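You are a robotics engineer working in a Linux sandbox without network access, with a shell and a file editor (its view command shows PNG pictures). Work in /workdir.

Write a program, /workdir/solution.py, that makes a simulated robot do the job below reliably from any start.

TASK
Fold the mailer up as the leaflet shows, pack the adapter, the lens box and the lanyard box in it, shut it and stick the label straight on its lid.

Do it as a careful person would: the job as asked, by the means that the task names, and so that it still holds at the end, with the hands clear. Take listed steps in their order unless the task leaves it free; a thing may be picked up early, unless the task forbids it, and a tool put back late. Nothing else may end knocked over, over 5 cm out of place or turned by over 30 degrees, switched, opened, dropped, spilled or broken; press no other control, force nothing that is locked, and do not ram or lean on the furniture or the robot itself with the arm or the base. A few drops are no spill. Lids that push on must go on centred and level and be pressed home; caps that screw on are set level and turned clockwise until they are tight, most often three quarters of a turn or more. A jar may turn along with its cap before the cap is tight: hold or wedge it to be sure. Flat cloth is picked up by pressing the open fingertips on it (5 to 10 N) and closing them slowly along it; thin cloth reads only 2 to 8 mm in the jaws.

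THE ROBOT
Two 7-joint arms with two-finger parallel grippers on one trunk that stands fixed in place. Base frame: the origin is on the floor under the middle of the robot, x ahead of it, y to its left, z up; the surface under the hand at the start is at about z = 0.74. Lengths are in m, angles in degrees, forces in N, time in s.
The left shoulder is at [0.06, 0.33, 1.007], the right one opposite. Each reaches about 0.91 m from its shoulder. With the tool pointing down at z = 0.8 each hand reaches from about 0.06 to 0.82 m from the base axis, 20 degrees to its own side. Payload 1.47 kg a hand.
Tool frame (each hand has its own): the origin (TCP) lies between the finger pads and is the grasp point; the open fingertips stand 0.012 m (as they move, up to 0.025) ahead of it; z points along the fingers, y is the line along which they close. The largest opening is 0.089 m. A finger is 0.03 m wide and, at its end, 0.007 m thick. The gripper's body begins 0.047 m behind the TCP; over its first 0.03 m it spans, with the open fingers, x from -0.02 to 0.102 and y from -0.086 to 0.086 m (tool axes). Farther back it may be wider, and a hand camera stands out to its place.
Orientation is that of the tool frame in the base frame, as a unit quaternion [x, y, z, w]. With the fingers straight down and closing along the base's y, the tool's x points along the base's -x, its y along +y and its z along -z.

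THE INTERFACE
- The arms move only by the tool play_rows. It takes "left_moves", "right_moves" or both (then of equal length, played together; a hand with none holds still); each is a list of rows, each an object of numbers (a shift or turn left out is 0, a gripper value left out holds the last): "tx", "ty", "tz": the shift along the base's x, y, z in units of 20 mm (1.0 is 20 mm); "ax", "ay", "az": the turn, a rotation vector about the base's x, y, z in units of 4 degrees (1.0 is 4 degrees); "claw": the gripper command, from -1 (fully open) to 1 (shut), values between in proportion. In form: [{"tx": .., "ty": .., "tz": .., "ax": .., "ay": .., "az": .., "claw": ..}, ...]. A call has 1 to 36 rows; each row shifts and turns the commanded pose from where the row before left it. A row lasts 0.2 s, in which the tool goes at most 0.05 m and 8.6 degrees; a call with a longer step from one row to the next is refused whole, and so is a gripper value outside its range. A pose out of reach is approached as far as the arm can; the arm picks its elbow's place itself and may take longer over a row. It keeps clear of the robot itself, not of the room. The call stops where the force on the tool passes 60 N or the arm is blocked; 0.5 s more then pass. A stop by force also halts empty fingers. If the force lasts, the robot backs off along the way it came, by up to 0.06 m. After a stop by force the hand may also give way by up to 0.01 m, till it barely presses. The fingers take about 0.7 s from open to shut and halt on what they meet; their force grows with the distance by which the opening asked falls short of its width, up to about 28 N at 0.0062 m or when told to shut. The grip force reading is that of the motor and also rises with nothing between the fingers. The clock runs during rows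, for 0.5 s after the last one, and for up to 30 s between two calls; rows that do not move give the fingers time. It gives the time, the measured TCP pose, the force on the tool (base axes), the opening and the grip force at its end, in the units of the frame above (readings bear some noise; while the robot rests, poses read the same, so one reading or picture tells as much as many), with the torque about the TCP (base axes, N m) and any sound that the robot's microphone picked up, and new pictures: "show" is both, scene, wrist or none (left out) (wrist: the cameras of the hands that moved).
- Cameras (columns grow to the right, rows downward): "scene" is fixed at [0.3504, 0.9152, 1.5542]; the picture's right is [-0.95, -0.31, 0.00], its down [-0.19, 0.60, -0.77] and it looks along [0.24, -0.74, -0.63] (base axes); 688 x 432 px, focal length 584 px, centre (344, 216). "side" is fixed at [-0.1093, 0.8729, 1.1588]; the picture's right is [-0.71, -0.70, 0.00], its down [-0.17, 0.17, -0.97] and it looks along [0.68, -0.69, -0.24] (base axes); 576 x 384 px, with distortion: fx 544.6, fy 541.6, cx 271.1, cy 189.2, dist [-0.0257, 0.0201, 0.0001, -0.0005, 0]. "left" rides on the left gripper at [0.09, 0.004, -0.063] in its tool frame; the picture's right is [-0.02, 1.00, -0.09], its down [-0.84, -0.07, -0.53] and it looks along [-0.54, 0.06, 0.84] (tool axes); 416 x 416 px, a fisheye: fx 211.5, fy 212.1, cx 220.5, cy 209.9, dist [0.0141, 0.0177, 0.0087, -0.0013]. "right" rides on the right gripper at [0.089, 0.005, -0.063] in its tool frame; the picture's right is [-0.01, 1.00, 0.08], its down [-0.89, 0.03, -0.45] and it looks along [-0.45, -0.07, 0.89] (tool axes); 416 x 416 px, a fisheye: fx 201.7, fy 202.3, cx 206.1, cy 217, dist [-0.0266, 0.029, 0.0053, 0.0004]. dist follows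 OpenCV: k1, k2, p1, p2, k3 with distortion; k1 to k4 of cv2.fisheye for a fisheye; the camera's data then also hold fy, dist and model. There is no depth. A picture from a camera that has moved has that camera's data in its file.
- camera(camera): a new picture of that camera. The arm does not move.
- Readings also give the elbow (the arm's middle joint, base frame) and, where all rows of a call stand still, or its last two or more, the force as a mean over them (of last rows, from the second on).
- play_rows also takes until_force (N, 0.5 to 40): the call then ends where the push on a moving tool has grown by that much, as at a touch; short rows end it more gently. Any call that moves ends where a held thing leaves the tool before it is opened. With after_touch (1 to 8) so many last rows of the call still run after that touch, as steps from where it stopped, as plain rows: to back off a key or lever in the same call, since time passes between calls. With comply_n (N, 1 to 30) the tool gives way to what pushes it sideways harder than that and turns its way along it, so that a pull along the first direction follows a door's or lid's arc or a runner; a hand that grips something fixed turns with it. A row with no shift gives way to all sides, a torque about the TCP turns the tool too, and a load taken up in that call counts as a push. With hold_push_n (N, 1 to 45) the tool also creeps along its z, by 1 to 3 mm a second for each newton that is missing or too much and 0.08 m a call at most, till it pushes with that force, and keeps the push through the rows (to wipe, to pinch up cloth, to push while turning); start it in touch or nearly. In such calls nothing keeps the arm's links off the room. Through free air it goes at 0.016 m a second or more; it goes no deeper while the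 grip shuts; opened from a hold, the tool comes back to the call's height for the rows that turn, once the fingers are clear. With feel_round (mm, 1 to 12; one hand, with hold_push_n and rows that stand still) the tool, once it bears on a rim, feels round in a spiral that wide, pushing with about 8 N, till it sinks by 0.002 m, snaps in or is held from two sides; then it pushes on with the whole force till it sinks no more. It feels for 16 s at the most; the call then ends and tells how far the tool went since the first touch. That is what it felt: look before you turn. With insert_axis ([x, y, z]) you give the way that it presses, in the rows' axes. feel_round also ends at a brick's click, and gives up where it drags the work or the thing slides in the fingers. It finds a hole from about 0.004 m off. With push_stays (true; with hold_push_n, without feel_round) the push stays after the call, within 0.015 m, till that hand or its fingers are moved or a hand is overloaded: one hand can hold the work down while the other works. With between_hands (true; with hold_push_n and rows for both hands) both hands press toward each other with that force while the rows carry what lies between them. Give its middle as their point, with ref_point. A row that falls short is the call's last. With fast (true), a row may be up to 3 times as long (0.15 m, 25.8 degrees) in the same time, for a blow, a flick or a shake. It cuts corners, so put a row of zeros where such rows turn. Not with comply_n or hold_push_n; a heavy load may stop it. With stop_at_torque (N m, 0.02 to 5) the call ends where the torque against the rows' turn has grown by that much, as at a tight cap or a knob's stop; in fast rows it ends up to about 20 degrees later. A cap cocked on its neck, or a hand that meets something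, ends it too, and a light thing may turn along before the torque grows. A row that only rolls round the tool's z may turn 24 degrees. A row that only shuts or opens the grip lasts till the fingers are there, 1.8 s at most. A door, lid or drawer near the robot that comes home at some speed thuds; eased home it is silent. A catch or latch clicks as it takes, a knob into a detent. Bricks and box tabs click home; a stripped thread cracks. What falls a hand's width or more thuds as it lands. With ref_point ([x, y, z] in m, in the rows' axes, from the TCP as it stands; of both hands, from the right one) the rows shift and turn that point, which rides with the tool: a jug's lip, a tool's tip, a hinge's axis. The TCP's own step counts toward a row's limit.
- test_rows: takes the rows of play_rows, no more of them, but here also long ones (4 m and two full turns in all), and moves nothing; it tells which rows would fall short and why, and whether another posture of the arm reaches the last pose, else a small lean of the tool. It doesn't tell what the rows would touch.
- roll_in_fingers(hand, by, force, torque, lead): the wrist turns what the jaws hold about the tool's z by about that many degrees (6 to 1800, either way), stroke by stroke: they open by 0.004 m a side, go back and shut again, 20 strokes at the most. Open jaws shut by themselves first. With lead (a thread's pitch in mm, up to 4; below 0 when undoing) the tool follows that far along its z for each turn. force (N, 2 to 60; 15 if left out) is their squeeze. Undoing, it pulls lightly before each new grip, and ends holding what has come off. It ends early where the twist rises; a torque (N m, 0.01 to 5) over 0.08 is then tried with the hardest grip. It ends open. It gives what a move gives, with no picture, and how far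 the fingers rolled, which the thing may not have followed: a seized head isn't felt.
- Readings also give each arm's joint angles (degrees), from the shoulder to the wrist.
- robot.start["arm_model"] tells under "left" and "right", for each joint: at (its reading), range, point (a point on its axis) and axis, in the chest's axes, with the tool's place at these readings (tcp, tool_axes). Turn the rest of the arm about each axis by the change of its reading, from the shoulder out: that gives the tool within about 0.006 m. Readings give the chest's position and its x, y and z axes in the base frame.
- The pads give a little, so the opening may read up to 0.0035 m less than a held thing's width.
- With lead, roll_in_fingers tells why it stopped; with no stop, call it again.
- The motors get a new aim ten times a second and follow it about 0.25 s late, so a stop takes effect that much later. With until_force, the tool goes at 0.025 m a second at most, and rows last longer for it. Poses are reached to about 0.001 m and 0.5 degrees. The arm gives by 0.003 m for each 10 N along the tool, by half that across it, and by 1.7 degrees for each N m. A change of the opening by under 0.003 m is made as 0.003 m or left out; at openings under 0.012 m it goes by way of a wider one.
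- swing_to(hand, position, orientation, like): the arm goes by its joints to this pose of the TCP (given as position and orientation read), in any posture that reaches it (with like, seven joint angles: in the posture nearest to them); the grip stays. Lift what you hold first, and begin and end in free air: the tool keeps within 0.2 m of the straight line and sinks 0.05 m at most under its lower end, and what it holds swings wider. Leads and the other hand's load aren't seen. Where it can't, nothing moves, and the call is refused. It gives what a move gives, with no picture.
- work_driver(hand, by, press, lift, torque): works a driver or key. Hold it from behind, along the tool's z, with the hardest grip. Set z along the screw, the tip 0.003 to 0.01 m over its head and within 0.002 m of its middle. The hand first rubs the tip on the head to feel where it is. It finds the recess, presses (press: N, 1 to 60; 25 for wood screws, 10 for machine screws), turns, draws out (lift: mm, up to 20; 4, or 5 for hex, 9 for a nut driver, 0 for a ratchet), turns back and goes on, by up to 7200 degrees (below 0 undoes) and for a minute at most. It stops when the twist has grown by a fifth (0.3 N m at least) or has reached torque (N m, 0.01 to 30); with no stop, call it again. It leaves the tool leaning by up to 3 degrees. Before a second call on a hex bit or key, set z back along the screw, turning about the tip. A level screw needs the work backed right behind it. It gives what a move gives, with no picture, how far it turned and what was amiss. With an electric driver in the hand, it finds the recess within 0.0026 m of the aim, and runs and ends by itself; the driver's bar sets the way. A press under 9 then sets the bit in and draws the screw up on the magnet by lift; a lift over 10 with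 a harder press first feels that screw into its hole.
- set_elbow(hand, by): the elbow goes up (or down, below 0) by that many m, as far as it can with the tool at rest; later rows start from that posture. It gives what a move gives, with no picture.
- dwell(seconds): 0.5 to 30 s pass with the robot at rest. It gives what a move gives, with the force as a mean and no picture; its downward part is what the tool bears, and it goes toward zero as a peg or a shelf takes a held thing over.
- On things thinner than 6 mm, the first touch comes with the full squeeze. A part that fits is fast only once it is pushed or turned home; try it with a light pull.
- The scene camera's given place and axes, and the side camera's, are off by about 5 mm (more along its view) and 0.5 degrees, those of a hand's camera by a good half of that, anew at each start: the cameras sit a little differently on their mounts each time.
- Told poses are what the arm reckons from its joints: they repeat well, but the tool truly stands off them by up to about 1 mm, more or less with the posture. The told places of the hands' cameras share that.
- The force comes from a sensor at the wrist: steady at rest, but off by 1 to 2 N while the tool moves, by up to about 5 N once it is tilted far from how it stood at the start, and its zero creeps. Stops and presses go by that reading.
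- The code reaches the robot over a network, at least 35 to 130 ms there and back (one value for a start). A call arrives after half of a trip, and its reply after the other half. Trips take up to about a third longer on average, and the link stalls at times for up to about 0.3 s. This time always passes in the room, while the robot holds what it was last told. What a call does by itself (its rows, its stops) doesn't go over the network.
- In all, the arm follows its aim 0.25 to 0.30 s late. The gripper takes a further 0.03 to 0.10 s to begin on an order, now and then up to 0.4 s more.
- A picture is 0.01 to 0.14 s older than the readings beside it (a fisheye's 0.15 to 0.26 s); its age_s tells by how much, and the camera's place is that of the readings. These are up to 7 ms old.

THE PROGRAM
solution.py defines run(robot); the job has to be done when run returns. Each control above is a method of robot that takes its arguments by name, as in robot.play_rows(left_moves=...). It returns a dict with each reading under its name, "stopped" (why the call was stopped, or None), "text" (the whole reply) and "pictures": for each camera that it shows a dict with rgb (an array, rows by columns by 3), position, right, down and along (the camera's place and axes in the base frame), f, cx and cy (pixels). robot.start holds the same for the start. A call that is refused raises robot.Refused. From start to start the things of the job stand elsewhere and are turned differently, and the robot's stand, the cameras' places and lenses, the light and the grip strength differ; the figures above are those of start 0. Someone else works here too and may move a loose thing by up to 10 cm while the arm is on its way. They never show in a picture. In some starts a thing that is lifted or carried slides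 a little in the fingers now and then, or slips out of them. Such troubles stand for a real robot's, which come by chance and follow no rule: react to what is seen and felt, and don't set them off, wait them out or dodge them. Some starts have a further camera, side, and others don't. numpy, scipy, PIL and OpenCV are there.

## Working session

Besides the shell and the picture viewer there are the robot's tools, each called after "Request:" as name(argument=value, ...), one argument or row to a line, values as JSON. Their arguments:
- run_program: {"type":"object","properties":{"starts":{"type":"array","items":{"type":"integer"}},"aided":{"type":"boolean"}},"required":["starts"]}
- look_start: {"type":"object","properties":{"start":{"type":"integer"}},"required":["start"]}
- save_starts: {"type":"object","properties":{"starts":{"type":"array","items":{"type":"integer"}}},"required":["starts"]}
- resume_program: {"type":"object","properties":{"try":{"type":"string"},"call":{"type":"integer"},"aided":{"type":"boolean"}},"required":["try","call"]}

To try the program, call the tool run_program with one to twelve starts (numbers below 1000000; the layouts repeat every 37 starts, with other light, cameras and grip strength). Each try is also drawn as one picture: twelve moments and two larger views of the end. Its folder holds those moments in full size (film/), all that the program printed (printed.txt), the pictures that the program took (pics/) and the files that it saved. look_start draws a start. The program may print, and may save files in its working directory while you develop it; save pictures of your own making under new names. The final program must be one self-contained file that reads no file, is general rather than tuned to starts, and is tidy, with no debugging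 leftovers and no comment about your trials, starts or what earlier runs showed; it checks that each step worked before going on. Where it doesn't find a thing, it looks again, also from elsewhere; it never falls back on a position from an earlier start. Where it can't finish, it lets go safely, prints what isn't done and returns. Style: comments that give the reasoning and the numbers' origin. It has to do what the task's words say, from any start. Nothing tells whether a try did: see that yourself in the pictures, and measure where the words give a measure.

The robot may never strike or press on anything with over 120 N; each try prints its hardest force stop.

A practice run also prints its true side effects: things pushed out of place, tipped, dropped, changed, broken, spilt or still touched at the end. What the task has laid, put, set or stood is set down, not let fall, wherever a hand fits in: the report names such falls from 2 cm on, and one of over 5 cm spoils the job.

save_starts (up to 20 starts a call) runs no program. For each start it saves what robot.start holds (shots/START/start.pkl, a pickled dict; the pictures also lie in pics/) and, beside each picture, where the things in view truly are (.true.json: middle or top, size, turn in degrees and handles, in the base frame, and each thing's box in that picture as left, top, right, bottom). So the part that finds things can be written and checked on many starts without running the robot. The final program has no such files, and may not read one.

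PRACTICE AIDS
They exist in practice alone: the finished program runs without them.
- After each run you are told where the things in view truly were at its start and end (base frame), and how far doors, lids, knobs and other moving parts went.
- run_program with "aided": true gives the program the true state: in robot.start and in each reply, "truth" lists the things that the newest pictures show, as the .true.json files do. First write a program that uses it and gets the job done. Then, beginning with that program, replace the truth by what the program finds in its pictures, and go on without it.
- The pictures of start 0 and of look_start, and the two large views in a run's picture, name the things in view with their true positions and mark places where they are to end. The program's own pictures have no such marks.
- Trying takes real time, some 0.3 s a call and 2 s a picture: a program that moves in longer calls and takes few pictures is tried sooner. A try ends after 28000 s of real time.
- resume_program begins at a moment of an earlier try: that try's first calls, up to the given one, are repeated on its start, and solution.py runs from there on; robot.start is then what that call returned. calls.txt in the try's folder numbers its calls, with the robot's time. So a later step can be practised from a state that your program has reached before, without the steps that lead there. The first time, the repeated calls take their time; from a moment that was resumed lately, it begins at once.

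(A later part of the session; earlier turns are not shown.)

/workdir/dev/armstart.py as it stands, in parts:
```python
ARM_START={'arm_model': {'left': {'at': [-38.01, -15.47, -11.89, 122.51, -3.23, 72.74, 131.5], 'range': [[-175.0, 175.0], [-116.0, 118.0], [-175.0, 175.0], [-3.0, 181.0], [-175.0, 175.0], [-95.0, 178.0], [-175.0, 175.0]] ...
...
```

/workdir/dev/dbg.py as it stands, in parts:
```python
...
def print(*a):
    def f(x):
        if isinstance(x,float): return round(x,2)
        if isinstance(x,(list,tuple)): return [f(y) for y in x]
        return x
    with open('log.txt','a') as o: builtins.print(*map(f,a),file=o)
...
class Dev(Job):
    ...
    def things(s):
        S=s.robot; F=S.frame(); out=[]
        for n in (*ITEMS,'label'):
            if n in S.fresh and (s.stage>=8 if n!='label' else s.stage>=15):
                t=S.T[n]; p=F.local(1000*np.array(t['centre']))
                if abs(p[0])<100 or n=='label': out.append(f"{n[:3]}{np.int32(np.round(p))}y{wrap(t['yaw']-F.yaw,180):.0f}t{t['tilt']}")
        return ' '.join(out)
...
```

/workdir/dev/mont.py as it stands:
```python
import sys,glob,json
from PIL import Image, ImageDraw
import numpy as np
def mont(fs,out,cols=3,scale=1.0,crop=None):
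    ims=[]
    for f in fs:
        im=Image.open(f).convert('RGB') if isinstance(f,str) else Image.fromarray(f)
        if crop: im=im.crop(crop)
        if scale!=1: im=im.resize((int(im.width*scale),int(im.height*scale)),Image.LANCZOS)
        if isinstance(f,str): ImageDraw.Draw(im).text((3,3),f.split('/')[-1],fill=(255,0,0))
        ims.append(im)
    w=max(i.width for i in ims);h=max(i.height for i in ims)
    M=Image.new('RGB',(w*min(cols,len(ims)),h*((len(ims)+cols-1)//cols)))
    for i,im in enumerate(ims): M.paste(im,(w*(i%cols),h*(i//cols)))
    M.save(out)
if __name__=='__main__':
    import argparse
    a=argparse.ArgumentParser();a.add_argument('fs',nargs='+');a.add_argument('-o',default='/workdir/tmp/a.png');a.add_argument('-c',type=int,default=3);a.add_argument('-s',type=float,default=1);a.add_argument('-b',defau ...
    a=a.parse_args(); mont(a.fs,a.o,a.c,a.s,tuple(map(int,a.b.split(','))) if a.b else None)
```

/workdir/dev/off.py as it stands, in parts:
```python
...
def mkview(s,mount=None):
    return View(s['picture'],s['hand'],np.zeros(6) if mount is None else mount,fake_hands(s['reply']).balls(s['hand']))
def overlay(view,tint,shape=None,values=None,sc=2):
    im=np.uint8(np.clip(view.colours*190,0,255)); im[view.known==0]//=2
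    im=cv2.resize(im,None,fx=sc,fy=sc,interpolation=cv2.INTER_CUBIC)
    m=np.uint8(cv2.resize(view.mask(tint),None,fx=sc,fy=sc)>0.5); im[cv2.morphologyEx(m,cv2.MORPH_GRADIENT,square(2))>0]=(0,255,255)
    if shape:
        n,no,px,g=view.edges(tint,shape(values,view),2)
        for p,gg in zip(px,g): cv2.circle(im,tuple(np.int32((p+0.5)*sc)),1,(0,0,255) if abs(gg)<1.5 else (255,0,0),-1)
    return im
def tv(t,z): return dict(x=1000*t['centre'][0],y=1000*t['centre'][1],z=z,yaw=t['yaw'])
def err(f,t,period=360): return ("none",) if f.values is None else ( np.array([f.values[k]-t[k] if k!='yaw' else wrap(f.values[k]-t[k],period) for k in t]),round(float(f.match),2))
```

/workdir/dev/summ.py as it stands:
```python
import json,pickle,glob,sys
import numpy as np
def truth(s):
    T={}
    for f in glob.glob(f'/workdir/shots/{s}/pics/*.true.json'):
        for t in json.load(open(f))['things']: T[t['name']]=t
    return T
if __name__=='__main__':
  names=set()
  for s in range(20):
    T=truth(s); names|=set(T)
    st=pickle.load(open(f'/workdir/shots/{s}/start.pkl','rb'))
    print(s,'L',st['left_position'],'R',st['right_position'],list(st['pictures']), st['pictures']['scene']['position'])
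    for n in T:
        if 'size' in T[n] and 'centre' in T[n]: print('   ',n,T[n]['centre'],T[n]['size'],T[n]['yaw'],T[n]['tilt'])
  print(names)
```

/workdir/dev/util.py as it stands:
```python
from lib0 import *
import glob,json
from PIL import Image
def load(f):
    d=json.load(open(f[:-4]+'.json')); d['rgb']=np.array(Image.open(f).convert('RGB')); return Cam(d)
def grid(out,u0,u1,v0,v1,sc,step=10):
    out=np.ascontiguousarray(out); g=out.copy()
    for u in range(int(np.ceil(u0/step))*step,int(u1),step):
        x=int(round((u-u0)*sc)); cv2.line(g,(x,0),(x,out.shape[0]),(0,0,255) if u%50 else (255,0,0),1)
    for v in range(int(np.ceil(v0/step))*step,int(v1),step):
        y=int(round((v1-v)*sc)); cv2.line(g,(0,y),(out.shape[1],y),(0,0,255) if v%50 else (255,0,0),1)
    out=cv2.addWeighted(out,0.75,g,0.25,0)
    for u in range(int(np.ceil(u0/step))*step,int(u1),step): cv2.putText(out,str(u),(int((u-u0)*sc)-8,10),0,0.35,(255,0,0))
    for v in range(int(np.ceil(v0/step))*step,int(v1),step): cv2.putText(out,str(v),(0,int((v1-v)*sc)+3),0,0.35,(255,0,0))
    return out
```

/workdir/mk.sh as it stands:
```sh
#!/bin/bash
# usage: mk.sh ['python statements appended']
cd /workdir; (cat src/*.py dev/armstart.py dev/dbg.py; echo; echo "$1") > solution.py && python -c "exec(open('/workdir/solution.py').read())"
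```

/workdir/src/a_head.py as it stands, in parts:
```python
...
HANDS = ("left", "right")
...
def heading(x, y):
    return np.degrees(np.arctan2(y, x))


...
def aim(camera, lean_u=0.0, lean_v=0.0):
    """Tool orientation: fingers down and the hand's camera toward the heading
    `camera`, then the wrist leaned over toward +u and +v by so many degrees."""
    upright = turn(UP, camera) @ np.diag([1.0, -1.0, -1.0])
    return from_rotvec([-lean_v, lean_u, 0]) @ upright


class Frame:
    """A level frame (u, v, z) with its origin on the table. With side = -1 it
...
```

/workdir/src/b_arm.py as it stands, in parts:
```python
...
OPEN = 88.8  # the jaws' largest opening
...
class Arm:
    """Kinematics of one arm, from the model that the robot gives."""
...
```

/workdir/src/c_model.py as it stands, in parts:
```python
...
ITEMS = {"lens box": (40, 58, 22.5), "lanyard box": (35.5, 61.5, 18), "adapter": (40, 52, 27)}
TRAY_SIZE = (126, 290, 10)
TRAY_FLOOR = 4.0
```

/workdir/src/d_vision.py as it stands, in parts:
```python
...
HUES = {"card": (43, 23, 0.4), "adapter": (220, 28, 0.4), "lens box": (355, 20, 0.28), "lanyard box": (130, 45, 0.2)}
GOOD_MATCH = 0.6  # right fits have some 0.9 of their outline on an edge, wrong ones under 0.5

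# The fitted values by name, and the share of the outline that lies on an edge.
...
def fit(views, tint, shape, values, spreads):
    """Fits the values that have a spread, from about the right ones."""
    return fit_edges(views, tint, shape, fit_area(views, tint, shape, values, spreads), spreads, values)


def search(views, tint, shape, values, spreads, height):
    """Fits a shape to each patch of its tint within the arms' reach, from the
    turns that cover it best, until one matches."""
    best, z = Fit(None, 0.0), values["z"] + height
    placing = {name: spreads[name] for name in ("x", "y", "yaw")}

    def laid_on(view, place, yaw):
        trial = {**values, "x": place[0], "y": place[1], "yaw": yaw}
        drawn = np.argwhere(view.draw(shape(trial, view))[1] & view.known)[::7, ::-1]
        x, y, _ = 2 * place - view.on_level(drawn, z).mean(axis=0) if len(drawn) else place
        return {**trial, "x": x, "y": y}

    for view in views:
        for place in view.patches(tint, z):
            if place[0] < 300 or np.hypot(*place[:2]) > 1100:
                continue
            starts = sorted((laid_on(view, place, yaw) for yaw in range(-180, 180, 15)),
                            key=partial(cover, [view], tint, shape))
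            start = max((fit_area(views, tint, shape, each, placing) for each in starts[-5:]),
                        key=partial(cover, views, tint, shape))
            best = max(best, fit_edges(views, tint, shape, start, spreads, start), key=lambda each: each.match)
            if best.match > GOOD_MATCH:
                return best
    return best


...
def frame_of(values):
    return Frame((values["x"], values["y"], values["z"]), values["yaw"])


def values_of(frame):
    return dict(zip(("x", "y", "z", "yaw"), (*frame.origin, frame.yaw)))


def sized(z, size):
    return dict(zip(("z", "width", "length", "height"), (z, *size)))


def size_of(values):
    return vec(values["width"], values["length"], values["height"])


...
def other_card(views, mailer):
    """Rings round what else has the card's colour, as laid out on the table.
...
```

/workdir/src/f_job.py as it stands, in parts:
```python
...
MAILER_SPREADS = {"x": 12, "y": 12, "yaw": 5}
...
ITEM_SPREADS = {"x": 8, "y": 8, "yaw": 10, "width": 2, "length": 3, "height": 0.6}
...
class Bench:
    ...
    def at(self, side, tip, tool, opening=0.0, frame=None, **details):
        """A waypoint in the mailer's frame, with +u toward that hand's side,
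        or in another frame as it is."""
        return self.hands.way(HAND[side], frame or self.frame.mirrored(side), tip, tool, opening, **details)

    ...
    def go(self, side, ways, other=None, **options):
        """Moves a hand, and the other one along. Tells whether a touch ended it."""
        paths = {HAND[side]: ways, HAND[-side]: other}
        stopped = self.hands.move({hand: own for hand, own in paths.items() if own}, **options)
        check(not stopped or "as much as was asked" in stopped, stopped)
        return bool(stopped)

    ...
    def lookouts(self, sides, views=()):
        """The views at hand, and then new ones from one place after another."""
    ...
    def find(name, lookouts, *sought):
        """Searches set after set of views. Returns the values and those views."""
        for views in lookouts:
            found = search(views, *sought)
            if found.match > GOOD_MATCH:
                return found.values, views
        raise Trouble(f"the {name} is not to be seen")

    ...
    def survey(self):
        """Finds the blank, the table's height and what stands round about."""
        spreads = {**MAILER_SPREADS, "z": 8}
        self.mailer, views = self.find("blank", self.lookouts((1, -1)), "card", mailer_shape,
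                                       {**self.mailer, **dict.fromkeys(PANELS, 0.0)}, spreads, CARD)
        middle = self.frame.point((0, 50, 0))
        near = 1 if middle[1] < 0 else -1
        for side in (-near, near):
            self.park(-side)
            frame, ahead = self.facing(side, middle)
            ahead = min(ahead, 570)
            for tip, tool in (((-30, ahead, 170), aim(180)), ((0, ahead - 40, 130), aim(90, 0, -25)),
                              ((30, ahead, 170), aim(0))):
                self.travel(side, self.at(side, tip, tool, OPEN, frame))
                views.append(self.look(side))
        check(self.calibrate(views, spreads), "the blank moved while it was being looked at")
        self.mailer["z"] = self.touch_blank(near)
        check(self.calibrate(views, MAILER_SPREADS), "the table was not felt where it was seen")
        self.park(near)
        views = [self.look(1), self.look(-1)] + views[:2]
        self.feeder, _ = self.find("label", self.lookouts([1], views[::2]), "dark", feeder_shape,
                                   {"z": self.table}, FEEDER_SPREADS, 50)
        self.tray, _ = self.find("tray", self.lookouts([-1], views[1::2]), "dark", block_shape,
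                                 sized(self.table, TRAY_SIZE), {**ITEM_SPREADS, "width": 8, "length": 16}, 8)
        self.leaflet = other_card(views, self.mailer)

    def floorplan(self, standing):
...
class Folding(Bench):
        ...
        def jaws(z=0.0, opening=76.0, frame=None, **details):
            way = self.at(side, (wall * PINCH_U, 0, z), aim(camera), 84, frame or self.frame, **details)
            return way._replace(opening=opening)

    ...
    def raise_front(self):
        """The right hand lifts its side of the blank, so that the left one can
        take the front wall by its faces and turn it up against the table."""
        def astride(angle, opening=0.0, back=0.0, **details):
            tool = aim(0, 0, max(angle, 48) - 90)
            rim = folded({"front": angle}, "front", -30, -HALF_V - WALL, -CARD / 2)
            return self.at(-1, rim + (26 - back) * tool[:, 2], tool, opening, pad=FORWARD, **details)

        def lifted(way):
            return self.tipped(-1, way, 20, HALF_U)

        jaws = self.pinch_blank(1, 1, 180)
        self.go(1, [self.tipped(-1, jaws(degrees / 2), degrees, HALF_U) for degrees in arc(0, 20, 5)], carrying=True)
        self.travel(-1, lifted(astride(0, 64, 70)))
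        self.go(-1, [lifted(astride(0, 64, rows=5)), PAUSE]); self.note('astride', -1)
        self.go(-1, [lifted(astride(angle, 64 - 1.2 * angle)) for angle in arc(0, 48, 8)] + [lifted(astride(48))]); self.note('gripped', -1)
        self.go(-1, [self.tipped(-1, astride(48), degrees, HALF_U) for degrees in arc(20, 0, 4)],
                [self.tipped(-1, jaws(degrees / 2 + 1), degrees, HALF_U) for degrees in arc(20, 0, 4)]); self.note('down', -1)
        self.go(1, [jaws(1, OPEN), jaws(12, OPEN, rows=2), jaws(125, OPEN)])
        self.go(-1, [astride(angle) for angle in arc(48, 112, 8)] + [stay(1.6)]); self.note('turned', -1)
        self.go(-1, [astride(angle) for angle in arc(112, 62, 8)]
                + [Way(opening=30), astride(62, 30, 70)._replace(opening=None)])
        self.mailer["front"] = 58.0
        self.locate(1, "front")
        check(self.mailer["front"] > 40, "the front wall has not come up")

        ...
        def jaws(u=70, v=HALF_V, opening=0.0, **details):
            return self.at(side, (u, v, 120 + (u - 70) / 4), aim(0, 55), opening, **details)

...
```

View /workdir/runs/064_start24/film.png

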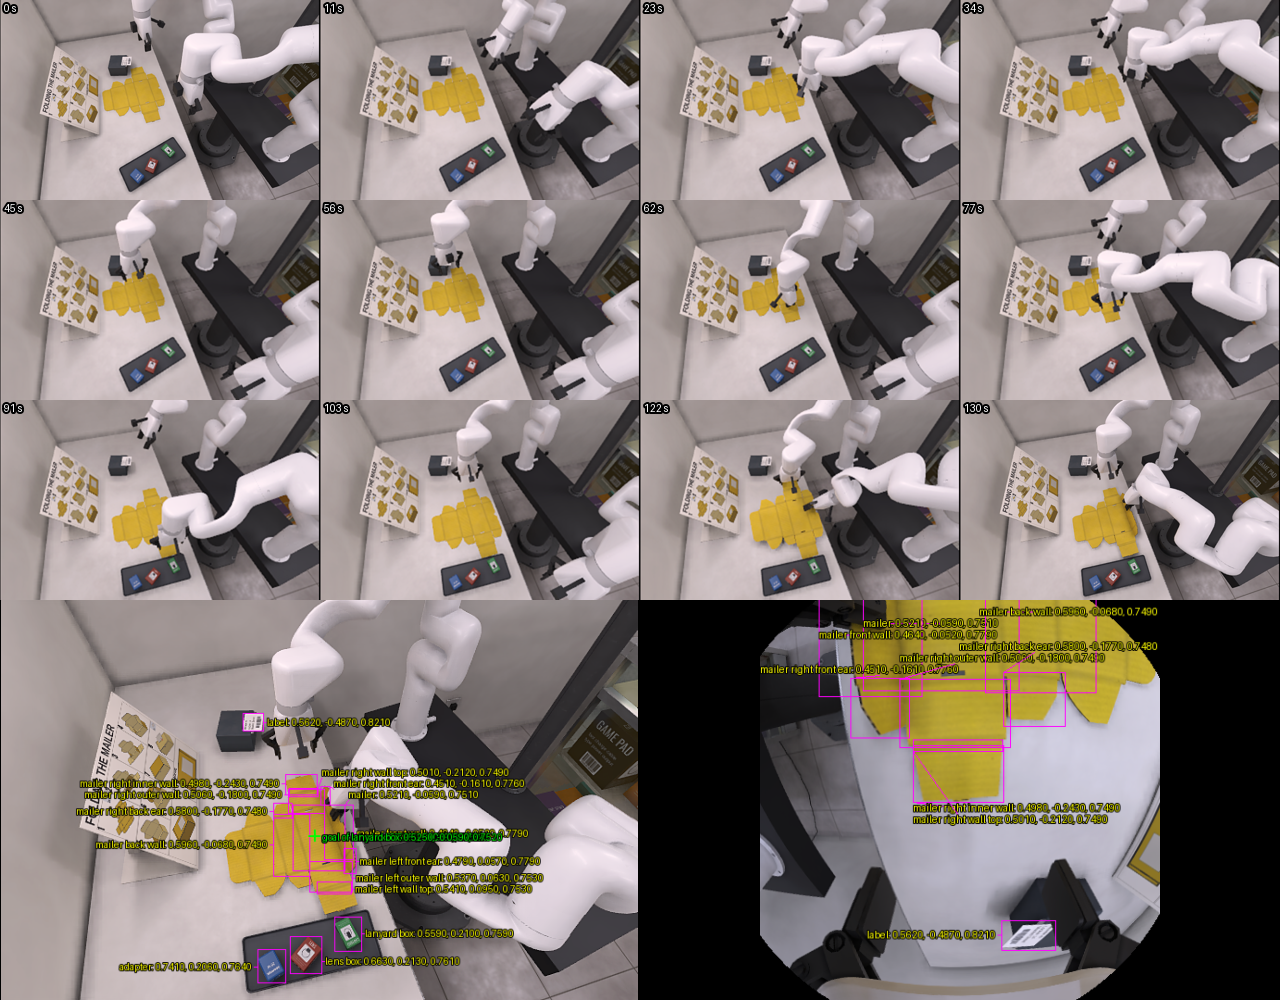

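```bash
cd /workdir && cat dev/off.py dev/shotsm.py dev/p1.py; python - <<'E'
import pickle,numpy as np
np.set_printoptions(precision=1,suppress=True,legacy='1.25')
for s in (0,3,7,24):
    d=pickle.load(open(f'/workdir/runs/064_start{s}/state1.pkl','rb'))
    print(s,{k:round(v,1) for k,v in d['tray'].items()},{k:d['T']['picking tray'][k] for k in('centre','yaw','size')})
    print('  ',{k:round(v,1) for k,v in d['feeder'].items()},{k:d['T']['label'][k] for k in('centre','yaw')})
    print('  ',[(r.min(0)[:2],r.max(0)[:2]) for r in d['leaflet']],[(n,t['centre'],t.get('size'),t['yaw']) for n,t in d['T'].items() if 'leaf' in n or 'instr' in n])
E
```

```text
"offline helpers"
import sys,glob,pickle,json,time; sys.path.insert(0,'/workdir/dev')
for f in sorted(glob.glob('/workdir/src/*.py')): exec(compile(open(f).read(),f,'exec'))
exec(open('/workdir/dev/armstart.py').read())
from mont import mont
from summ import truth
np.set_printoptions(precision=1,suppress=True,linewidth=200)
def fake_hands(reply):
    H=Hands.__new__(Hands); H.reply=reply; return H
def mkview(s,mount=None):
    return View(s['picture'],s['hand'],np.zeros(6) if mount is None else mount,fake_hands(s['reply']).balls(s['hand']))
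def overlay(view,tint,shape=None,values=None,sc=2):
    im=np.uint8(np.clip(view.colours*190,0,255)); im[view.known==0]//=2
    im=cv2.resize(im,None,fx=sc,fy=sc,interpolation=cv2.INTER_CUBIC)
    m=np.uint8(cv2.resize(view.mask(tint),None,fx=sc,fy=sc)>0.5); im[cv2.morphologyEx(m,cv2.MORPH_GRADIENT,square(2))>0]=(0,255,255)
    if shape:
        n,no,px,g=view.edges(tint,shape(values,view),2)
        for p,gg in zip(px,g): cv2.circle(im,tuple(np.int32((p+0.5)*sc)),1,(0,0,255) if abs(gg)<1.5 else (255,0,0),-1)
    return im
def tv(t,z): return dict(x=1000*t['centre'][0],y=1000*t['centre'][1],z=z,yaw=t['yaw'])
def err(f,t,period=360): return ("none",) if f.values is None else ( np.array([f.values[k]-t[k] if k!='yaw' else wrap(f.values[k]-t[k],period) for k in t]),round(float(f.match),2))
import sys,pickle; sys.path.insert(0,'/workdir/dev')
from mont import mont
d=pickle.load(open(sys.argv[1],'rb')); S=d['shots']
idx=[int(a) for a in sys.argv[2:]] or range(len(S))
mont([S[i]['picture']['rgb'] for i in idx],'/workdir/tmp/a.png',4)
from off import *
import util
def layout(s):
    T=truth(s)
    for k in (37,74): 
        for n,t in truth(s+k).items(): T.setdefault(n,t)
    z=1000*T['mailer']['foot_top_z'][0]; M=frame_of(tv(T['mailer'],z)); c=util.load(f'/workdir/shots/{s}/pics/000_scene.png')
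    tr=T['picking tray']; tray=frame_of(tv(tr,z)).point(SQUARE*1000*np.array(tr['size'])); G=frame_of(tv(T['label'],z))
    feeder=G.point(SQUARE*FEEDER_SIZE+FEEDER_MIDDLE); label=G.point(SQUARE*LABEL_SIZE)
    X,Y=np.meshgrid(np.arange(1100,250,-3),np.arange(650,-650,-3),indexing='ij'); P=np.stack([X,Y,X*0+z],-1)
    im=np.ascontiguousarray(c.sample(P/1000))
    return T,M,tray,feeder,label,im
def px(P): return np.int32(np.stack([(650-P[:,1])/3,(1100-P[:,0])/3],-1))
if __name__=='__main__':
  ims=[]
  for s in map(int,sys.argv[1:]):
    try: T,M,tray,feeder,label,im=layout(s); t0=time.time()
    except KeyError as e: print(s,e); continue
    g=np.median(im[150:200,150:280].reshape(-1,3)[np.ptp(im[150:200,150:280].reshape(-1,3),axis=1)<50],axis=0)
    h=cv2.cvtColor(np.float32(im/g),cv2.COLOR_RGB2HSV); m=np.uint8((abs(h[...,0]-43)<23)&(h[...,1]>0.4)&(h[...,2]>.3)); b=np.zeros_like(m)
    for p in PANELS.values(): cv2.fillPoly(b,[px(M.point(p.outline))],1)
    m[cv2.dilate(b,square(11))>0]=0; m[160:]=0; q=np.argwhere(cv2.medianBlur(m,3)); q=np.stack([1100-3*q[:,0],650-3*q[:,1]],-1)
    leaf=[np.vstack([q+35*vec(cos(a),sin(a)) for a in range(0,360,45)])] if len(q) else []
    if leaf: cv2.polylines(im,[cv2.convexHull(px(leaf[0]))],True,(0,255,0))
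    P=Floorplan(tray,[feeder,label]+leaf,np.vstack([tray,feeder,M.point(BLANK*0.9)]),{-1:vec(60,330),1:vec(60,-330)})
    F=M; legs=[]
    try:
      while (c:=P.next_carry(F)) and len(legs)<5:
        rm=P.room(P.low,BLANK); legs.append((tuple(c[0]),len(c[1]),int(min(rm.flat[np.argmin(P.distance(f))] for f in c[1])),round(float(max(P._strain(c[0]).flat[[np.argmin(P.distance(f)) for f in c[1]]])),1))); F=c[1][-1]
    except Trouble as e: legs.append(e)
    B=P.box_place(F); a=np.argmin(P.distance(F)); b=np.argmin(P.distance(B))
    rooms=lambda W,n:[int(P.room(d,w).flat[n]) for d,w in((P.low,W[0]),(P.tall,W[1]),(P.table,BASE))]
    print(s,legs,'A',F.origin[:2],F.yaw,rooms(FLAT_WORK,a),'B',B.origin[:2],B.yaw,rooms(BOX_WORK,b),f'{time.time()-t0:.0f}s')
    for p in PANELS.values(): cv2.polylines(im,[px(F.point(p.outline))],True,(255,0,0))
    cv2.polylines(im,[px(B.point(BASE))],True,(0,0,255)); cv2.polylines(im,[px(feeder)],True,(0,255,0)); cv2.putText(im,str(s),(5,20),0,0.7,(255,0,0),2); ims.append(im)
  mont(ims,'/workdir/tmp/a.png',4)
0 {'z': 739.9, 'width': 127.9, 'length': 302.5, 'height': 10.1, 'x': 679.0, 'y': 379.1, 'yaw': -58.8} {'centre': [0.68, 0.379, 0.745], 'yaw': 121.0, 'size': [0.128, 0.303, 0.01]}
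   {'z': 739.9, 'x': 600.8, 'y': -355.7, 'yaw': -122.1} {'centre': [0.601, -0.356, 0.815], 'yaw': -122.0}
   [(array([ 855.3, -155.9]), array([1211.7,  309.5])), (array([ 855.7, -297. ]), array([1066.8,  149.1])), (array([ 858.6, -179.1]), array([1434.4,  401.4])), (array([ 857.5, -261.9]), array([1044.7,  180. ]))] []
3 {'z': 739.9, 'width': 123.2, 'length': 289.5, 'height': 9.8, 'x': 493.2, 'y': 375.5, 'yaw': -78.5} {'centre': [0.505, 0.377, 0.744], 'yaw': -78.0, 'size': [0.123, 0.268, 0.009]}
   {'z': 739.9, 'x': 627.1, 'y': -334.5, 'yaw': -51.5} {'centre': [0.628, -0.334, 0.815], 'yaw': -52.0}
   [(array([ 854.2, -114.4]), array([1057.5,  233.8])), (array([ 853.7, -352.5]), array([1163.6,  195.3])), (array([ 852. , -126.4]), array([1087.8,  298.9])), (array([ 855.3, -216.6]), array([1212.5,  232.8]))] []
7 {'z': 734.8, 'width': 118.5, 'length': 294.9, 'height': 8.9, 'x': 530.0, 'y': 348.4, 'yaw': -0.4} {'centre': [0.53, 0.348, 0.74], 'yaw': 179.0, 'size': [0.117, 0.293, 0.01]}
   {'z': 734.8, 'x': 554.3, 'y': -272.0, 'yaw': -109.3} {'centre': [0.555, -0.272, 0.81], 'yaw': -109.0}
   [(array([ 801.4, -131.9]), array([990.4, 181.9])), (array([ 801.3, -399.4]), array([1203.6,  173.5])), (array([ 799.3, -146.3]), array([1139.3,  277.4])), (array([ 801.7, -218.3]), array([1049. ,  206.1]))] []
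24 {'z': 745.4, 'width': 136.7, 'length': 302.7, 'height': 9.9, 'x': 373.3, 'y': 201.3, 'yaw': -8.2} {'centre': [0.637, 0.152, 0.751], 'yaw': 98.0, 'size': [0.116, 0.302, 0.01]}
   {'z': 745.4, 'x': 560.9, 'y': -486.5, 'yaw': -112.1} {'centre': [0.562, -0.487, 0.821], 'yaw': -112.0}
   [(array([ 766.4, -566.7]), array([1248.9,   68.2])), (array([781. , 946.2]), array([ 935.8, 1025.9])), (array([ 768.8, -697.8]), array([1125.7, -128.4])), (array([ 822.6, -341.7]), array([ 980.3, -178.6]))] []
```

```bash
cd /workdir && cat >> dev/off.py <<'E'
def load(run,start): return pickle.load(open(f'/workdir/runs/{run:03d}_start{start}/shots.pkl','rb'))
def state(run,start,n): return pickle.load(open(f'/workdir/runs/{run:03d}_start{start}/state{n}.pkl','rb'))
def V(s): return mkview(s,s['mount'].copy())
def show(ims,cols=3): mont(ims,'/workdir/tmp/a.png',cols)
ARMS={h:Arm(ARM_START,h) for h in HANDS}
np.set_printoptions(legacy='1.25')
E
cd dev && python - <<'E'
from off import *
ims=[]
for st in (24,3,7):
    S=load(64,st); d=state(64,st,1)
    L=[s for s in S if s['stage']==0 and s['hand']=='left']
    for s in (L[0],L[-1]):
        ims.append(overlay(V(s),'dark',block_shape,d['tray'],1))
show(ims,4)
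E
```

```text
(no output)
```

View /workdir/tmp/a.png

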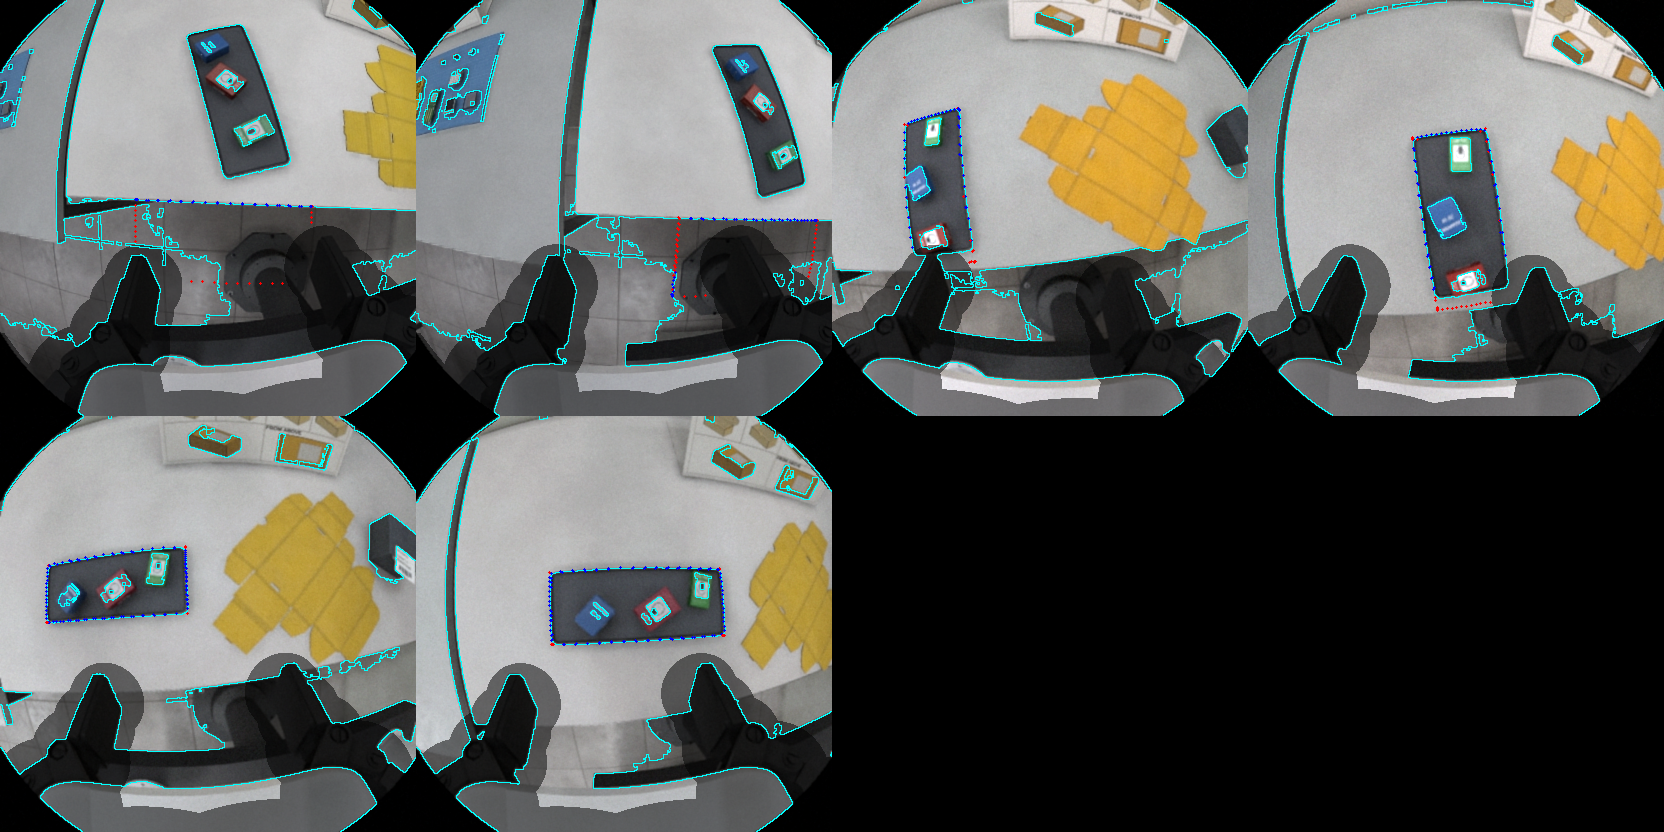

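```bash
cd /workdir && cat > dev/ed.py <<'E'
def sub(f,*pairs):
    p='/workdir/src/'+{'a':'a_head','b':'b_arm','c':'c_model','d':'d_vision','e':'e_plan','f':'f_job','g':'g_pack'}[f]+'.py' if len(f)==1 else f
    s=open(p).read()
    for a,b in zip(pairs[::2],pairs[1::2]):
        assert s.count(a)==1,(s.count(a),a)
        s=s.replace(a,b)
    open(p,'w').write(s)
def method(f,name,new):
    "replace a whole def (method or function) by name"
    import re
    p='/workdir/src/'+{'a':'a_head','b':'b_arm','c':'c_model','d':'d_vision','e':'e_plan','f':'f_job','g':'g_pack'}[f]+'.py'
    L=open(p).read().split('\n')
    i=[k for k,l in enumerate(L) if re.match(rf'(    )?def {name}\(',l)]; assert len(i)==1,i; i=i[0]
    ind=len(L[i])-len(L[i].lstrip()); j=i+1
    while j<len(L) and (not L[j].strip() or len(L[j])-len(L[j].lstrip())>ind): j+=1
    while not L[j-1].strip(): j-=1
    L[i:j+(not new)]=new.strip('\n').split('\n') if new else []
    open(p,'w').write('\n'.join(L))
E
cd dev && python - <<'E'
from ed import *
sub('d','''            if best.match > GOOD_MATCH:
                return best''','''            if best.match > SURE_MATCH:
                return best''','''GOOD_MATCH = 0.6  # right fits have some 0.9 of their outline on an edge, wrong ones under 0.5
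''','''# Right fits have some 0.9 of their outline on an edge, wrong ones about half at most.
GOOD_MATCH, SURE_MATCH = 0.6, 0.8
''')
sub('f','tool = aim(0, 0, max(angle, 48) - 90)','tool = aim(180, 0, max(angle, 48) - 90)',
'''        self.go(1, [jaws(1, OPEN), jaws(12, OPEN, rows=2), jaws(125, OPEN)])
        self.go(-1, [astride''','''        self.go(1, [jaws(1, OPEN), jaws(12, OPEN, rows=2), jaws(100, OPEN),
                    self.at(1, (225, 0, 130), aim(180, 30), OPEN)])
        self.go(-1, [astride''')
from off import *
for st in (0,24,3,7):
    S=load(64,st); d=state(64,st,1)
    L=[s for s in S if s['stage']==0 and s['hand']=='left']; vs=[V(L[-1]),V(L[0])]; z=d['mailer']['z']; t0=time.time()
    f=search(vs,'dark',block_shape,sized(z,TRAY_SIZE),{**ITEM_SPREADS,'width':8,'length':16},8)
    print(st,err(f,tv(d['T']['picking tray'],z),180),time.time()-t0)
    for n in ITEMS:
        f=search(vs,n,block_shape,sized(z+4,ITEMS[n]),ITEM_SPREADS,15); print('  ',n,err(f,tv(d['T'][n],z+4),180),size_of(f.values),d['T'][n]['size'])
E
cd ..; ./mk.sh 'LAST=6'
```

```text
0 (array([ -85.2, -833.9,    0. ,   26.5]), 0.88) 2.7398147583007812
   lens box (array([-0.1,  0.4,  0. ,  0.5]), 0.97) [37.  51.2 22.4] [0.038, 0.055, 0.021]
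   lanyard box (array([-1.3,  0.1,  0. , -0. ]), 0.93) [38.  64.6 19.5] [0.038, 0.066, 0.018]
   adapter (array([-1.2,  1.1,  0. , -0.5]), 0.98) [34.7 51.4 26.5] [0.041, 0.054, 0.025]
24 (array([-0.4, -1.4,  0. , -0.4]), 0.82) 0.3743133544921875
   lens box (array([ 1.1, -0.6,  0. , -0.7]), 0.99) [38.3 58.3 22.4] [0.041, 0.06, 0.021]
   lanyard box (array([ 0.9, -1.3,  0. , -0.2]), 0.98) [35.2 59.8 18.9] [0.036, 0.062, 0.019]
   adapter (array([ 1.4, -1.1,  0. , -0.5]), 0.97) [36.8 49.  26.6] [0.041, 0.053, 0.027]
3 (array([-11.8,  -1.6,   0. ,  -0.5]), 0.61) 1.3239319324493408
   lens box (array([-0.6,  1. ,  0. , -0.7]), 0.79) [39.1 57.6 23.7] [0.04, 0.057, 0.023]
   lanyard box (array([ 0.7,  0.9,  0. , -0.3]), 0.88) [34.2 56.4 18.9] [0.033, 0.057, 0.017]
   adapter (array([1.2, 1. , 0. , 0.9]), 0.78) [42.8 52.2 25.9] [0.043, 0.056, 0.026]
7 (array([0. , 0.5, 0. , 0.6]), 0.77) 1.7861294746398926
   lens box (array([-0.6,  0.3,  0. ,  0.7]), 0.95) [41.7 59.7 23.8] [0.042, 0.062, 0.023]
   lanyard box (array([ 0.7, -0.6,  0. ,  1.1]), 0.9) [32.7 58.6 20. ] [0.033, 0.058, 0.018]
   adapter (array([-0.1,  0.3,  0. ,  0.2]), 0.85) [37.6 51.1 26.9] [0.04, 0.052, 0.028]
```

```bash
cd /workdir/dev && python - <<'E'
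from ed import *
sub('f','''        self.tray, _ = self.find("tray", self.lookouts([-1], views[1::2]), "dark", block_shape,
                                 sized(self.table, TRAY_SIZE), {**ITEM_SPREADS, "width": 8, "length": 16}, 8)
        self.leaflet = other_card(views, self.mailer)
''','''        self.find_tray(views[1::2])
        self.leaflet = other_card(views, self.mailer)

    def find_tray(self, views):
        """The floor is as dark as the tray, so it is sought under its row of things."""
        places = []
        for name, size in ITEMS.items():
            item, views = self.find(name, self.lookouts([-1], views), name, block_shape,
                                    sized(self.table + TRAY_FLOOR, size), ITEM_SPREADS, 15)
            places.append(frame_of(item).origin)
        row = max((first - second for first, second in product(places, places)), key=np.linalg.norm)
        under = values_of(Frame(np.mean(places, axis=0), heading(*row[:2]) + 90))
        self.tray = fit(views, "dark", block_shape, {**under, **sized(self.table, TRAY_SIZE)},
                        {**MAILER_SPREADS, "width": 6, "length": 8}).values
''')
E
cd ..; ./mk.sh 'LAST=7'
```

```text
(no output)
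```

Request:
run_program(
  starts=[0,3,24],
  aided=true,
)

```text
start 0: the program ran to its end; ended at 99 s after 59 calls; force stops 0; side effects: wo box right inner is still touched; picture: runs/065_start0/film.png
truly, at the start (base frame, m): mailer middle [0.585, -0.047, 0.741], turned -89.0 degrees; adapter middle [0.747, 0.438, 0.756], turned 23.0 degrees; mailer inside top [0.589, -0.047, 0.743], turned -89.0 degrees; lens box middle [0.664, 0.383, 0.754], turned 123.0 degrees; lanyard box middle [0.58, 0.317, 0.752], turned 15.0 degrees; label middle [0.601, -0.356, 0.815], turned -122.0 degrees; mailer front wall middle [0.509, -0.048, 0.741], turned to 0.0 degrees (shut 90.0, open 0.0); mailer right outer wall middle [0.586, -0.169, 0.741], turned to -0.0 degrees (shut 90.0, open 0.0); mailer right front ear middle [0.512, -0.158, 0.741], turned to -0.0 degrees (shut 90.0, open 0.0); mailer back wall middle [0.66, -0.045, 0.741], turned to -0.0 degrees (shut 90.0, open 0.0); mailer right wall top middle [0.587, -0.201, 0.741], turned to -0.0 degrees (shut 90.0, open 0.0); mailer right back ear middle [0.66, -0.155, 0.741], turned to 0.0 degrees (shut 90.0, open 0.0); mailer right inner wall middle [0.587, -0.233, 0.741], turned to -0.0 degrees (shut 90.0, open 0.0); mailer left front ear middle [0.509, 0.062, 0.741], turned to -0.0 degrees (shut 90.0, open 0.0); mailer left outer wall middle [0.583, 0.076, 0.741], turned to -0.0 degrees (shut 90.0, open 0.0); mailer lid middle [0.734, -0.044, 0.741], turned to -0.0 degrees (shut 90.0, open 0.0)
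truly, at the end (base frame, m): mailer middle [0.558, -0.014, 0.741], turned -90.0 degrees; adapter middle [0.747, 0.438, 0.756], turned 23.0 degrees; mailer inside top [0.562, -0.014, 0.743], turned -90.0 degrees; lens box middle [0.664, 0.383, 0.754], turned 123.0 degrees; lanyard box middle [0.58, 0.317, 0.752], turned 15.0 degrees; label middle [0.601, -0.356, 0.815], turned -122.0 degrees; mailer right inner wall middle [0.558, -0.201, 0.741], turned to 0.3 degrees (shut 90.0, open 0.0); mailer right wall top middle [0.558, -0.169, 0.741], turned to -0.3 degrees (shut 90.0, open 0.0); mailer right outer wall middle [0.558, -0.137, 0.741], turned to -0.0 degrees (shut 90.0, open 0.0); mailer right front ear middle [0.484, -0.124, 0.741], turned to 0.0 degrees (shut 90.0, open 0.0); mailer right back ear middle [0.632, -0.124, 0.741], turned to 0.0 degrees (shut 90.0, open 0.0); mailer right lid wing middle [0.707, -0.117, 0.742], turned to 0.0 degrees (shut 90.0, open 0.0); label feeder middle [0.646, -0.384, 0.777], turned -122.0 degrees; mailer front wall middle [0.483, -0.014, 0.741], turned to 0.0 degrees (shut 90.0, open 0.0); mailer back wall middle [0.633, -0.014, 0.741], turned to 0.3 degrees (shut 90.0, open 0.0); mailer lid middle [0.707, -0.014, 0.742], turned to 0.2 degrees (shut 90.0, open 0.0)
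truly, parts that move: mailer front wall turns from 90 (shut) to 0 (open) degrees: 0 at the start, 0 to 0 on the way, 0 at the end; mailer right outer wall turns from 90 (shut) to 0 (open) degrees: -0 at the start, -0 to 0.6 on the way, -0 at the end; mailer right front ear turns from 90 (shut) to 0 (open) degrees: -0 at the start, -0 to -0 on the way, 0 at the end; mailer back wall turns from 90 (shut) to 0 (open) degrees: -0 at the start, -0 to 0.3 on the way, 0.3 at the end; mailer right wall top turns from 90 (shut) to 0 (open) degrees: -0 at the start, -0.4 to -0 on the way, -0.3 at the end; mailer right back ear turns from 90 (shut) to 0 (open) degrees: 0 at the start, 0 to 0 on the way, 0 at the end; mailer right inner wall turns from 90 (shut) to 0 (open) degrees: -0 at the start, -0.7 to 0.3 on the way, 0.3 at the end; mailer left front ear turns from 90 (shut) to 0 (open) degrees: -0 at the start, -0 to 0.4 on the way, 0.4 at the end

start 3: the program ran to its end; ended at 196 s after 105 calls; force stops 0; side effects: none; picture: runs/065_start3/film.png
truly, at the start (base frame, m): mailer middle [0.532, 0.009, 0.741], turned -115.0 degrees; adapter middle [0.497, 0.399, 0.756], turned 119.0 degrees; mailer inside top [0.535, 0.008, 0.743], turned -115.0 degrees; lens box middle [0.401, 0.361, 0.755], turned 22.0 degrees; lanyard box middle [0.597, 0.384, 0.752], turned -85.0 degrees; label middle [0.628, -0.334, 0.815], turned -52.0 degrees; mailer right front ear middle [0.418, -0.058, 0.741], turned to -0.0 degrees (shut 90.0, open 0.0); mailer right outer wall middle [0.479, -0.101, 0.741], turned to -0.0 degrees (shut 90.0, open 0.0); mailer right wall top middle [0.466, -0.131, 0.741], turned to -0.0 degrees (shut 90.0, open 0.0);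 mailer front wall middle [0.464, 0.042, 0.741], turned to 0.0 degrees (shut 90.0, open 0.0); mailer right inner wall middle [0.452, -0.159, 0.741], turned to -0.0 degrees (shut 90.0, open 0.0); mailer right back ear middle [0.552, -0.122, 0.741], turned to 0.0 degrees (shut 90.0, open 0.0); mailer back wall middle [0.6, -0.023, 0.741], turned to -0.0 degrees (shut 90.0, open 0.0); picking tray middle [0.505, 0.377, 0.744], turned -78.0 degrees; mailer right lid wing middle [0.623, -0.147, 0.741], turned to 0.0 degrees (shut 90.0, open 0.0); mailer left front ear middle [0.512, 0.14, 0.741], turned to -0.0 degrees (shut 90.0, open 0.0)
truly, at the end (base frame, m): mailer middle [0.481, 0.004, 0.741], turned -97.0 degrees; adapter middle [0.497, 0.399, 0.756], turned 119.0 degrees; mailer inside top [0.485, 0.004, 0.743], turned -97.0 degrees; lens box middle [0.401, 0.361, 0.755], turned 22.0 degrees; lanyard box middle [0.597, 0.384, 0.752], turned -85.0 degrees; label middle [0.628, -0.334, 0.815], turned -52.0 degrees; mailer lid middle [0.63, -0.013, 0.742], turned to 0.4 degrees (shut 90.0, open 0.0); mailer tuck flap middle [0.699, -0.022, 0.742], turned to 0.2 degrees (shut 90.0, open 0.0); mailer right lid wing middle [0.617, -0.116, 0.742], turned to 1.2 degrees (shut 90.0, open 0.0); mailer back wall middle [0.556, -0.005, 0.741], turned to 0.0 degrees (shut 90.0, open 0.0); mailer left lid wing middle [0.642, 0.089, 0.742], turned to 1.2 degrees (shut 90.0, open 0.0); mailer left back ear middle [0.568, 0.105, 0.742], turned to 1.2 degrees (shut 90.0, open 0.0); mailer right back ear middle [0.542, -0.114, 0.742], turned to 1.2 degrees (shut 90.0, open 0.0); mailer left outer wall middle [0.496, 0.126, 0.741], turned to 0.0 degrees (shut 90.0, open 0.0);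 mailer left wall top middle [0.5, 0.158, 0.741], turned to 0.8 degrees (shut 90.0, open 0.0); mailer left front ear middle [0.442, 0.12, 0.768], turned to -8.2 degrees (shut 90.0, open 0.0)
truly, parts that move: mailer right front ear turns from 90 (shut) to 0 (open) degrees: -0 at the start, -22 to -0 on the way, -8.5 at the end; mailer right outer wall turns from 90 (shut) to 0 (open) degrees: -0 at the start, -4.3 to 9.7 on the way, 0.1 at the end; mailer right wall top turns from 90 (shut) to 0 (open) degrees: -0 at the start, -0.6 to 4.1 on the way, 1 at the end; mailer front wall turns from 90 (shut) to 0 (open) degrees: 0 at the start, 0 to 144.4 on the way, 82.4 at the end; mailer right inner wall turns from 90 (shut) to 0 (open) degrees: -0 at the start, -1.2 to 3.1 on the way, 1.1 at the end; mailer right back ear turns from 90 (shut) to 0 (open) degrees: 0 at the start, 0 to 3.9 on the way, 1.2 at the end; mailer back wall turns from 90 (shut) to 0 (open) degrees: -0 at the start, -0 to 4.3 on the way, 0 at the end; mailer right lid wing turns from 90 (shut) to 0 (open) degrees: 0 at the start, 0 to 1.2 on the way, 1.2 at the end

start 24: the program ran to its end; ended at 89 s after 51 calls; force stops 0; side effects: wo box left inner is still touched; picture: runs/065_start24/film.png
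truly, at the start (base frame, m): mailer middle [0.531, -0.266, 0.747], turned -96.0 degrees; adapter middle [0.726, 0.182, 0.764], turned 27.0 degrees; mailer inside top [0.535, -0.266, 0.749], turned -96.0 degrees; lens box middle [0.65, 0.165, 0.761], turned 134.0 degrees; lanyard box middle [0.552, 0.132, 0.759], turned 21.0 degrees; label middle [0.562, -0.487, 0.821], turned -112.0 degrees; mailer right front ear middle [0.445, -0.367, 0.747], turned to -0.0 degrees (shut 90.0, open 0.0); mailer right outer wall middle [0.518, -0.387, 0.747], turned to -0.0 degrees (shut 90.0, open 0.0); mailer front wall middle [0.456, -0.257, 0.747], turned to 0.0 degrees (shut 90.0, open 0.0); mailer right wall top middle [0.514, -0.42, 0.747], turned to -0.0 degrees (shut 90.0, open 0.0); mailer right inner wall middle [0.511, -0.451, 0.747], turned to -0.0 degrees (shut 90.0, open 0.0); mailer right back ear middle [0.592, -0.383, 0.747], turned to 0.0 degrees (shut 90.0, open 0.0); mailer back wall middle [0.606, -0.274, 0.747], turned to -0.0 degrees (shut 90.0, open 0.0); mailer left inner wall middle [0.551, -0.08, 0.747], turned to -0.0 degrees (shut 90.0, open 0.0); label feeder middle [0.611, -0.507, 0.783], turned -112.0 degrees; mailer left front ear middle [0.469, -0.148, 0.747], turned to -0.0 degrees (shut 90.0, open 0.0)
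truly, at the end (base frame, m): mailer middle [0.526, -0.163, 0.747], turned -99.0 degrees; adapter middle [0.726, 0.182, 0.764], turned 27.0 degrees; mailer inside top [0.53, -0.164, 0.749], turned -99.0 degrees; lens box middle [0.65, 0.165, 0.761], turned 134.0 degrees; lanyard box middle [0.552, 0.132, 0.759], turned 21.0 degrees; label middle [0.562, -0.487, 0.821], turned -112.0 degrees; mailer left inner wall middle [0.554, 0.021, 0.747], turned to 0.0 degrees (shut 90.0, open 0.0); mailer left wall top middle [0.549, -0.01, 0.747], turned to -0.0 degrees (shut 90.0, open 0.0); mailer left outer wall middle [0.544, -0.042, 0.747], turned to 0.0 degrees (shut 90.0, open 0.0); mailer left front ear middle [0.469, -0.043, 0.747], turned to 0.0 degrees (shut 90.0, open 0.0); picking tray middle [0.637, 0.152, 0.751], turned 98.0 degrees; mailer left back ear middle [0.615, -0.066, 0.747], turned to 0.0 degrees (shut 90.0, open 0.0); mailer left lid wing middle [0.689, -0.084, 0.747], turned to 0.0 degrees (shut 90.0, open 0.0); mailer front wall middle [0.451, -0.152, 0.747], turned to 0.1 degrees (shut 90.0, open 0.0); mailer back wall middle [0.6, -0.175, 0.747], turned to -0.0 degrees (shut 90.0, open 0.0); mailer lid middle [0.673, -0.186, 0.747], turned to 0.0 degrees (shut 90.0, open 0.0)
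truly, parts that move: mailer right front ear turns from 90 (shut) to 0 (open) degrees: -0 at the start, -0 to -0 on the way, 0 at the end; mailer right outer wall turns from 90 (shut) to 0 (open) degrees: -0 at the start, -0 to -0 on the way, 0 at the end; mailer front wall turns from 90 (shut) to 0 (open) degrees: 0 at the start, 0 to 0.1 on the way, 0.1 at the end; mailer right wall top turns from 90 (shut) to 0 (open) degrees: -0 at the start, -0 to -0 on the way, -0 at the end; mailer right inner wall turns from 90 (shut) to 0 (open) degrees: -0 at the start, -0 to -0 on the way, -0 at the end; mailer right back ear turns from 90 (shut) to 0 (open) degrees: 0 at the start, 0 to 0 on the way, 0 at the end; mailer back wall turns from 90 (shut) to 0 (open) degrees: -0 at the start, -0 to 0.1 on the way, -0 at the end; mailer left inner wall turns from 90 (shut) to 0 (open) degrees: -0 at the start, -0 to -0 on the way, 0 at the end
```

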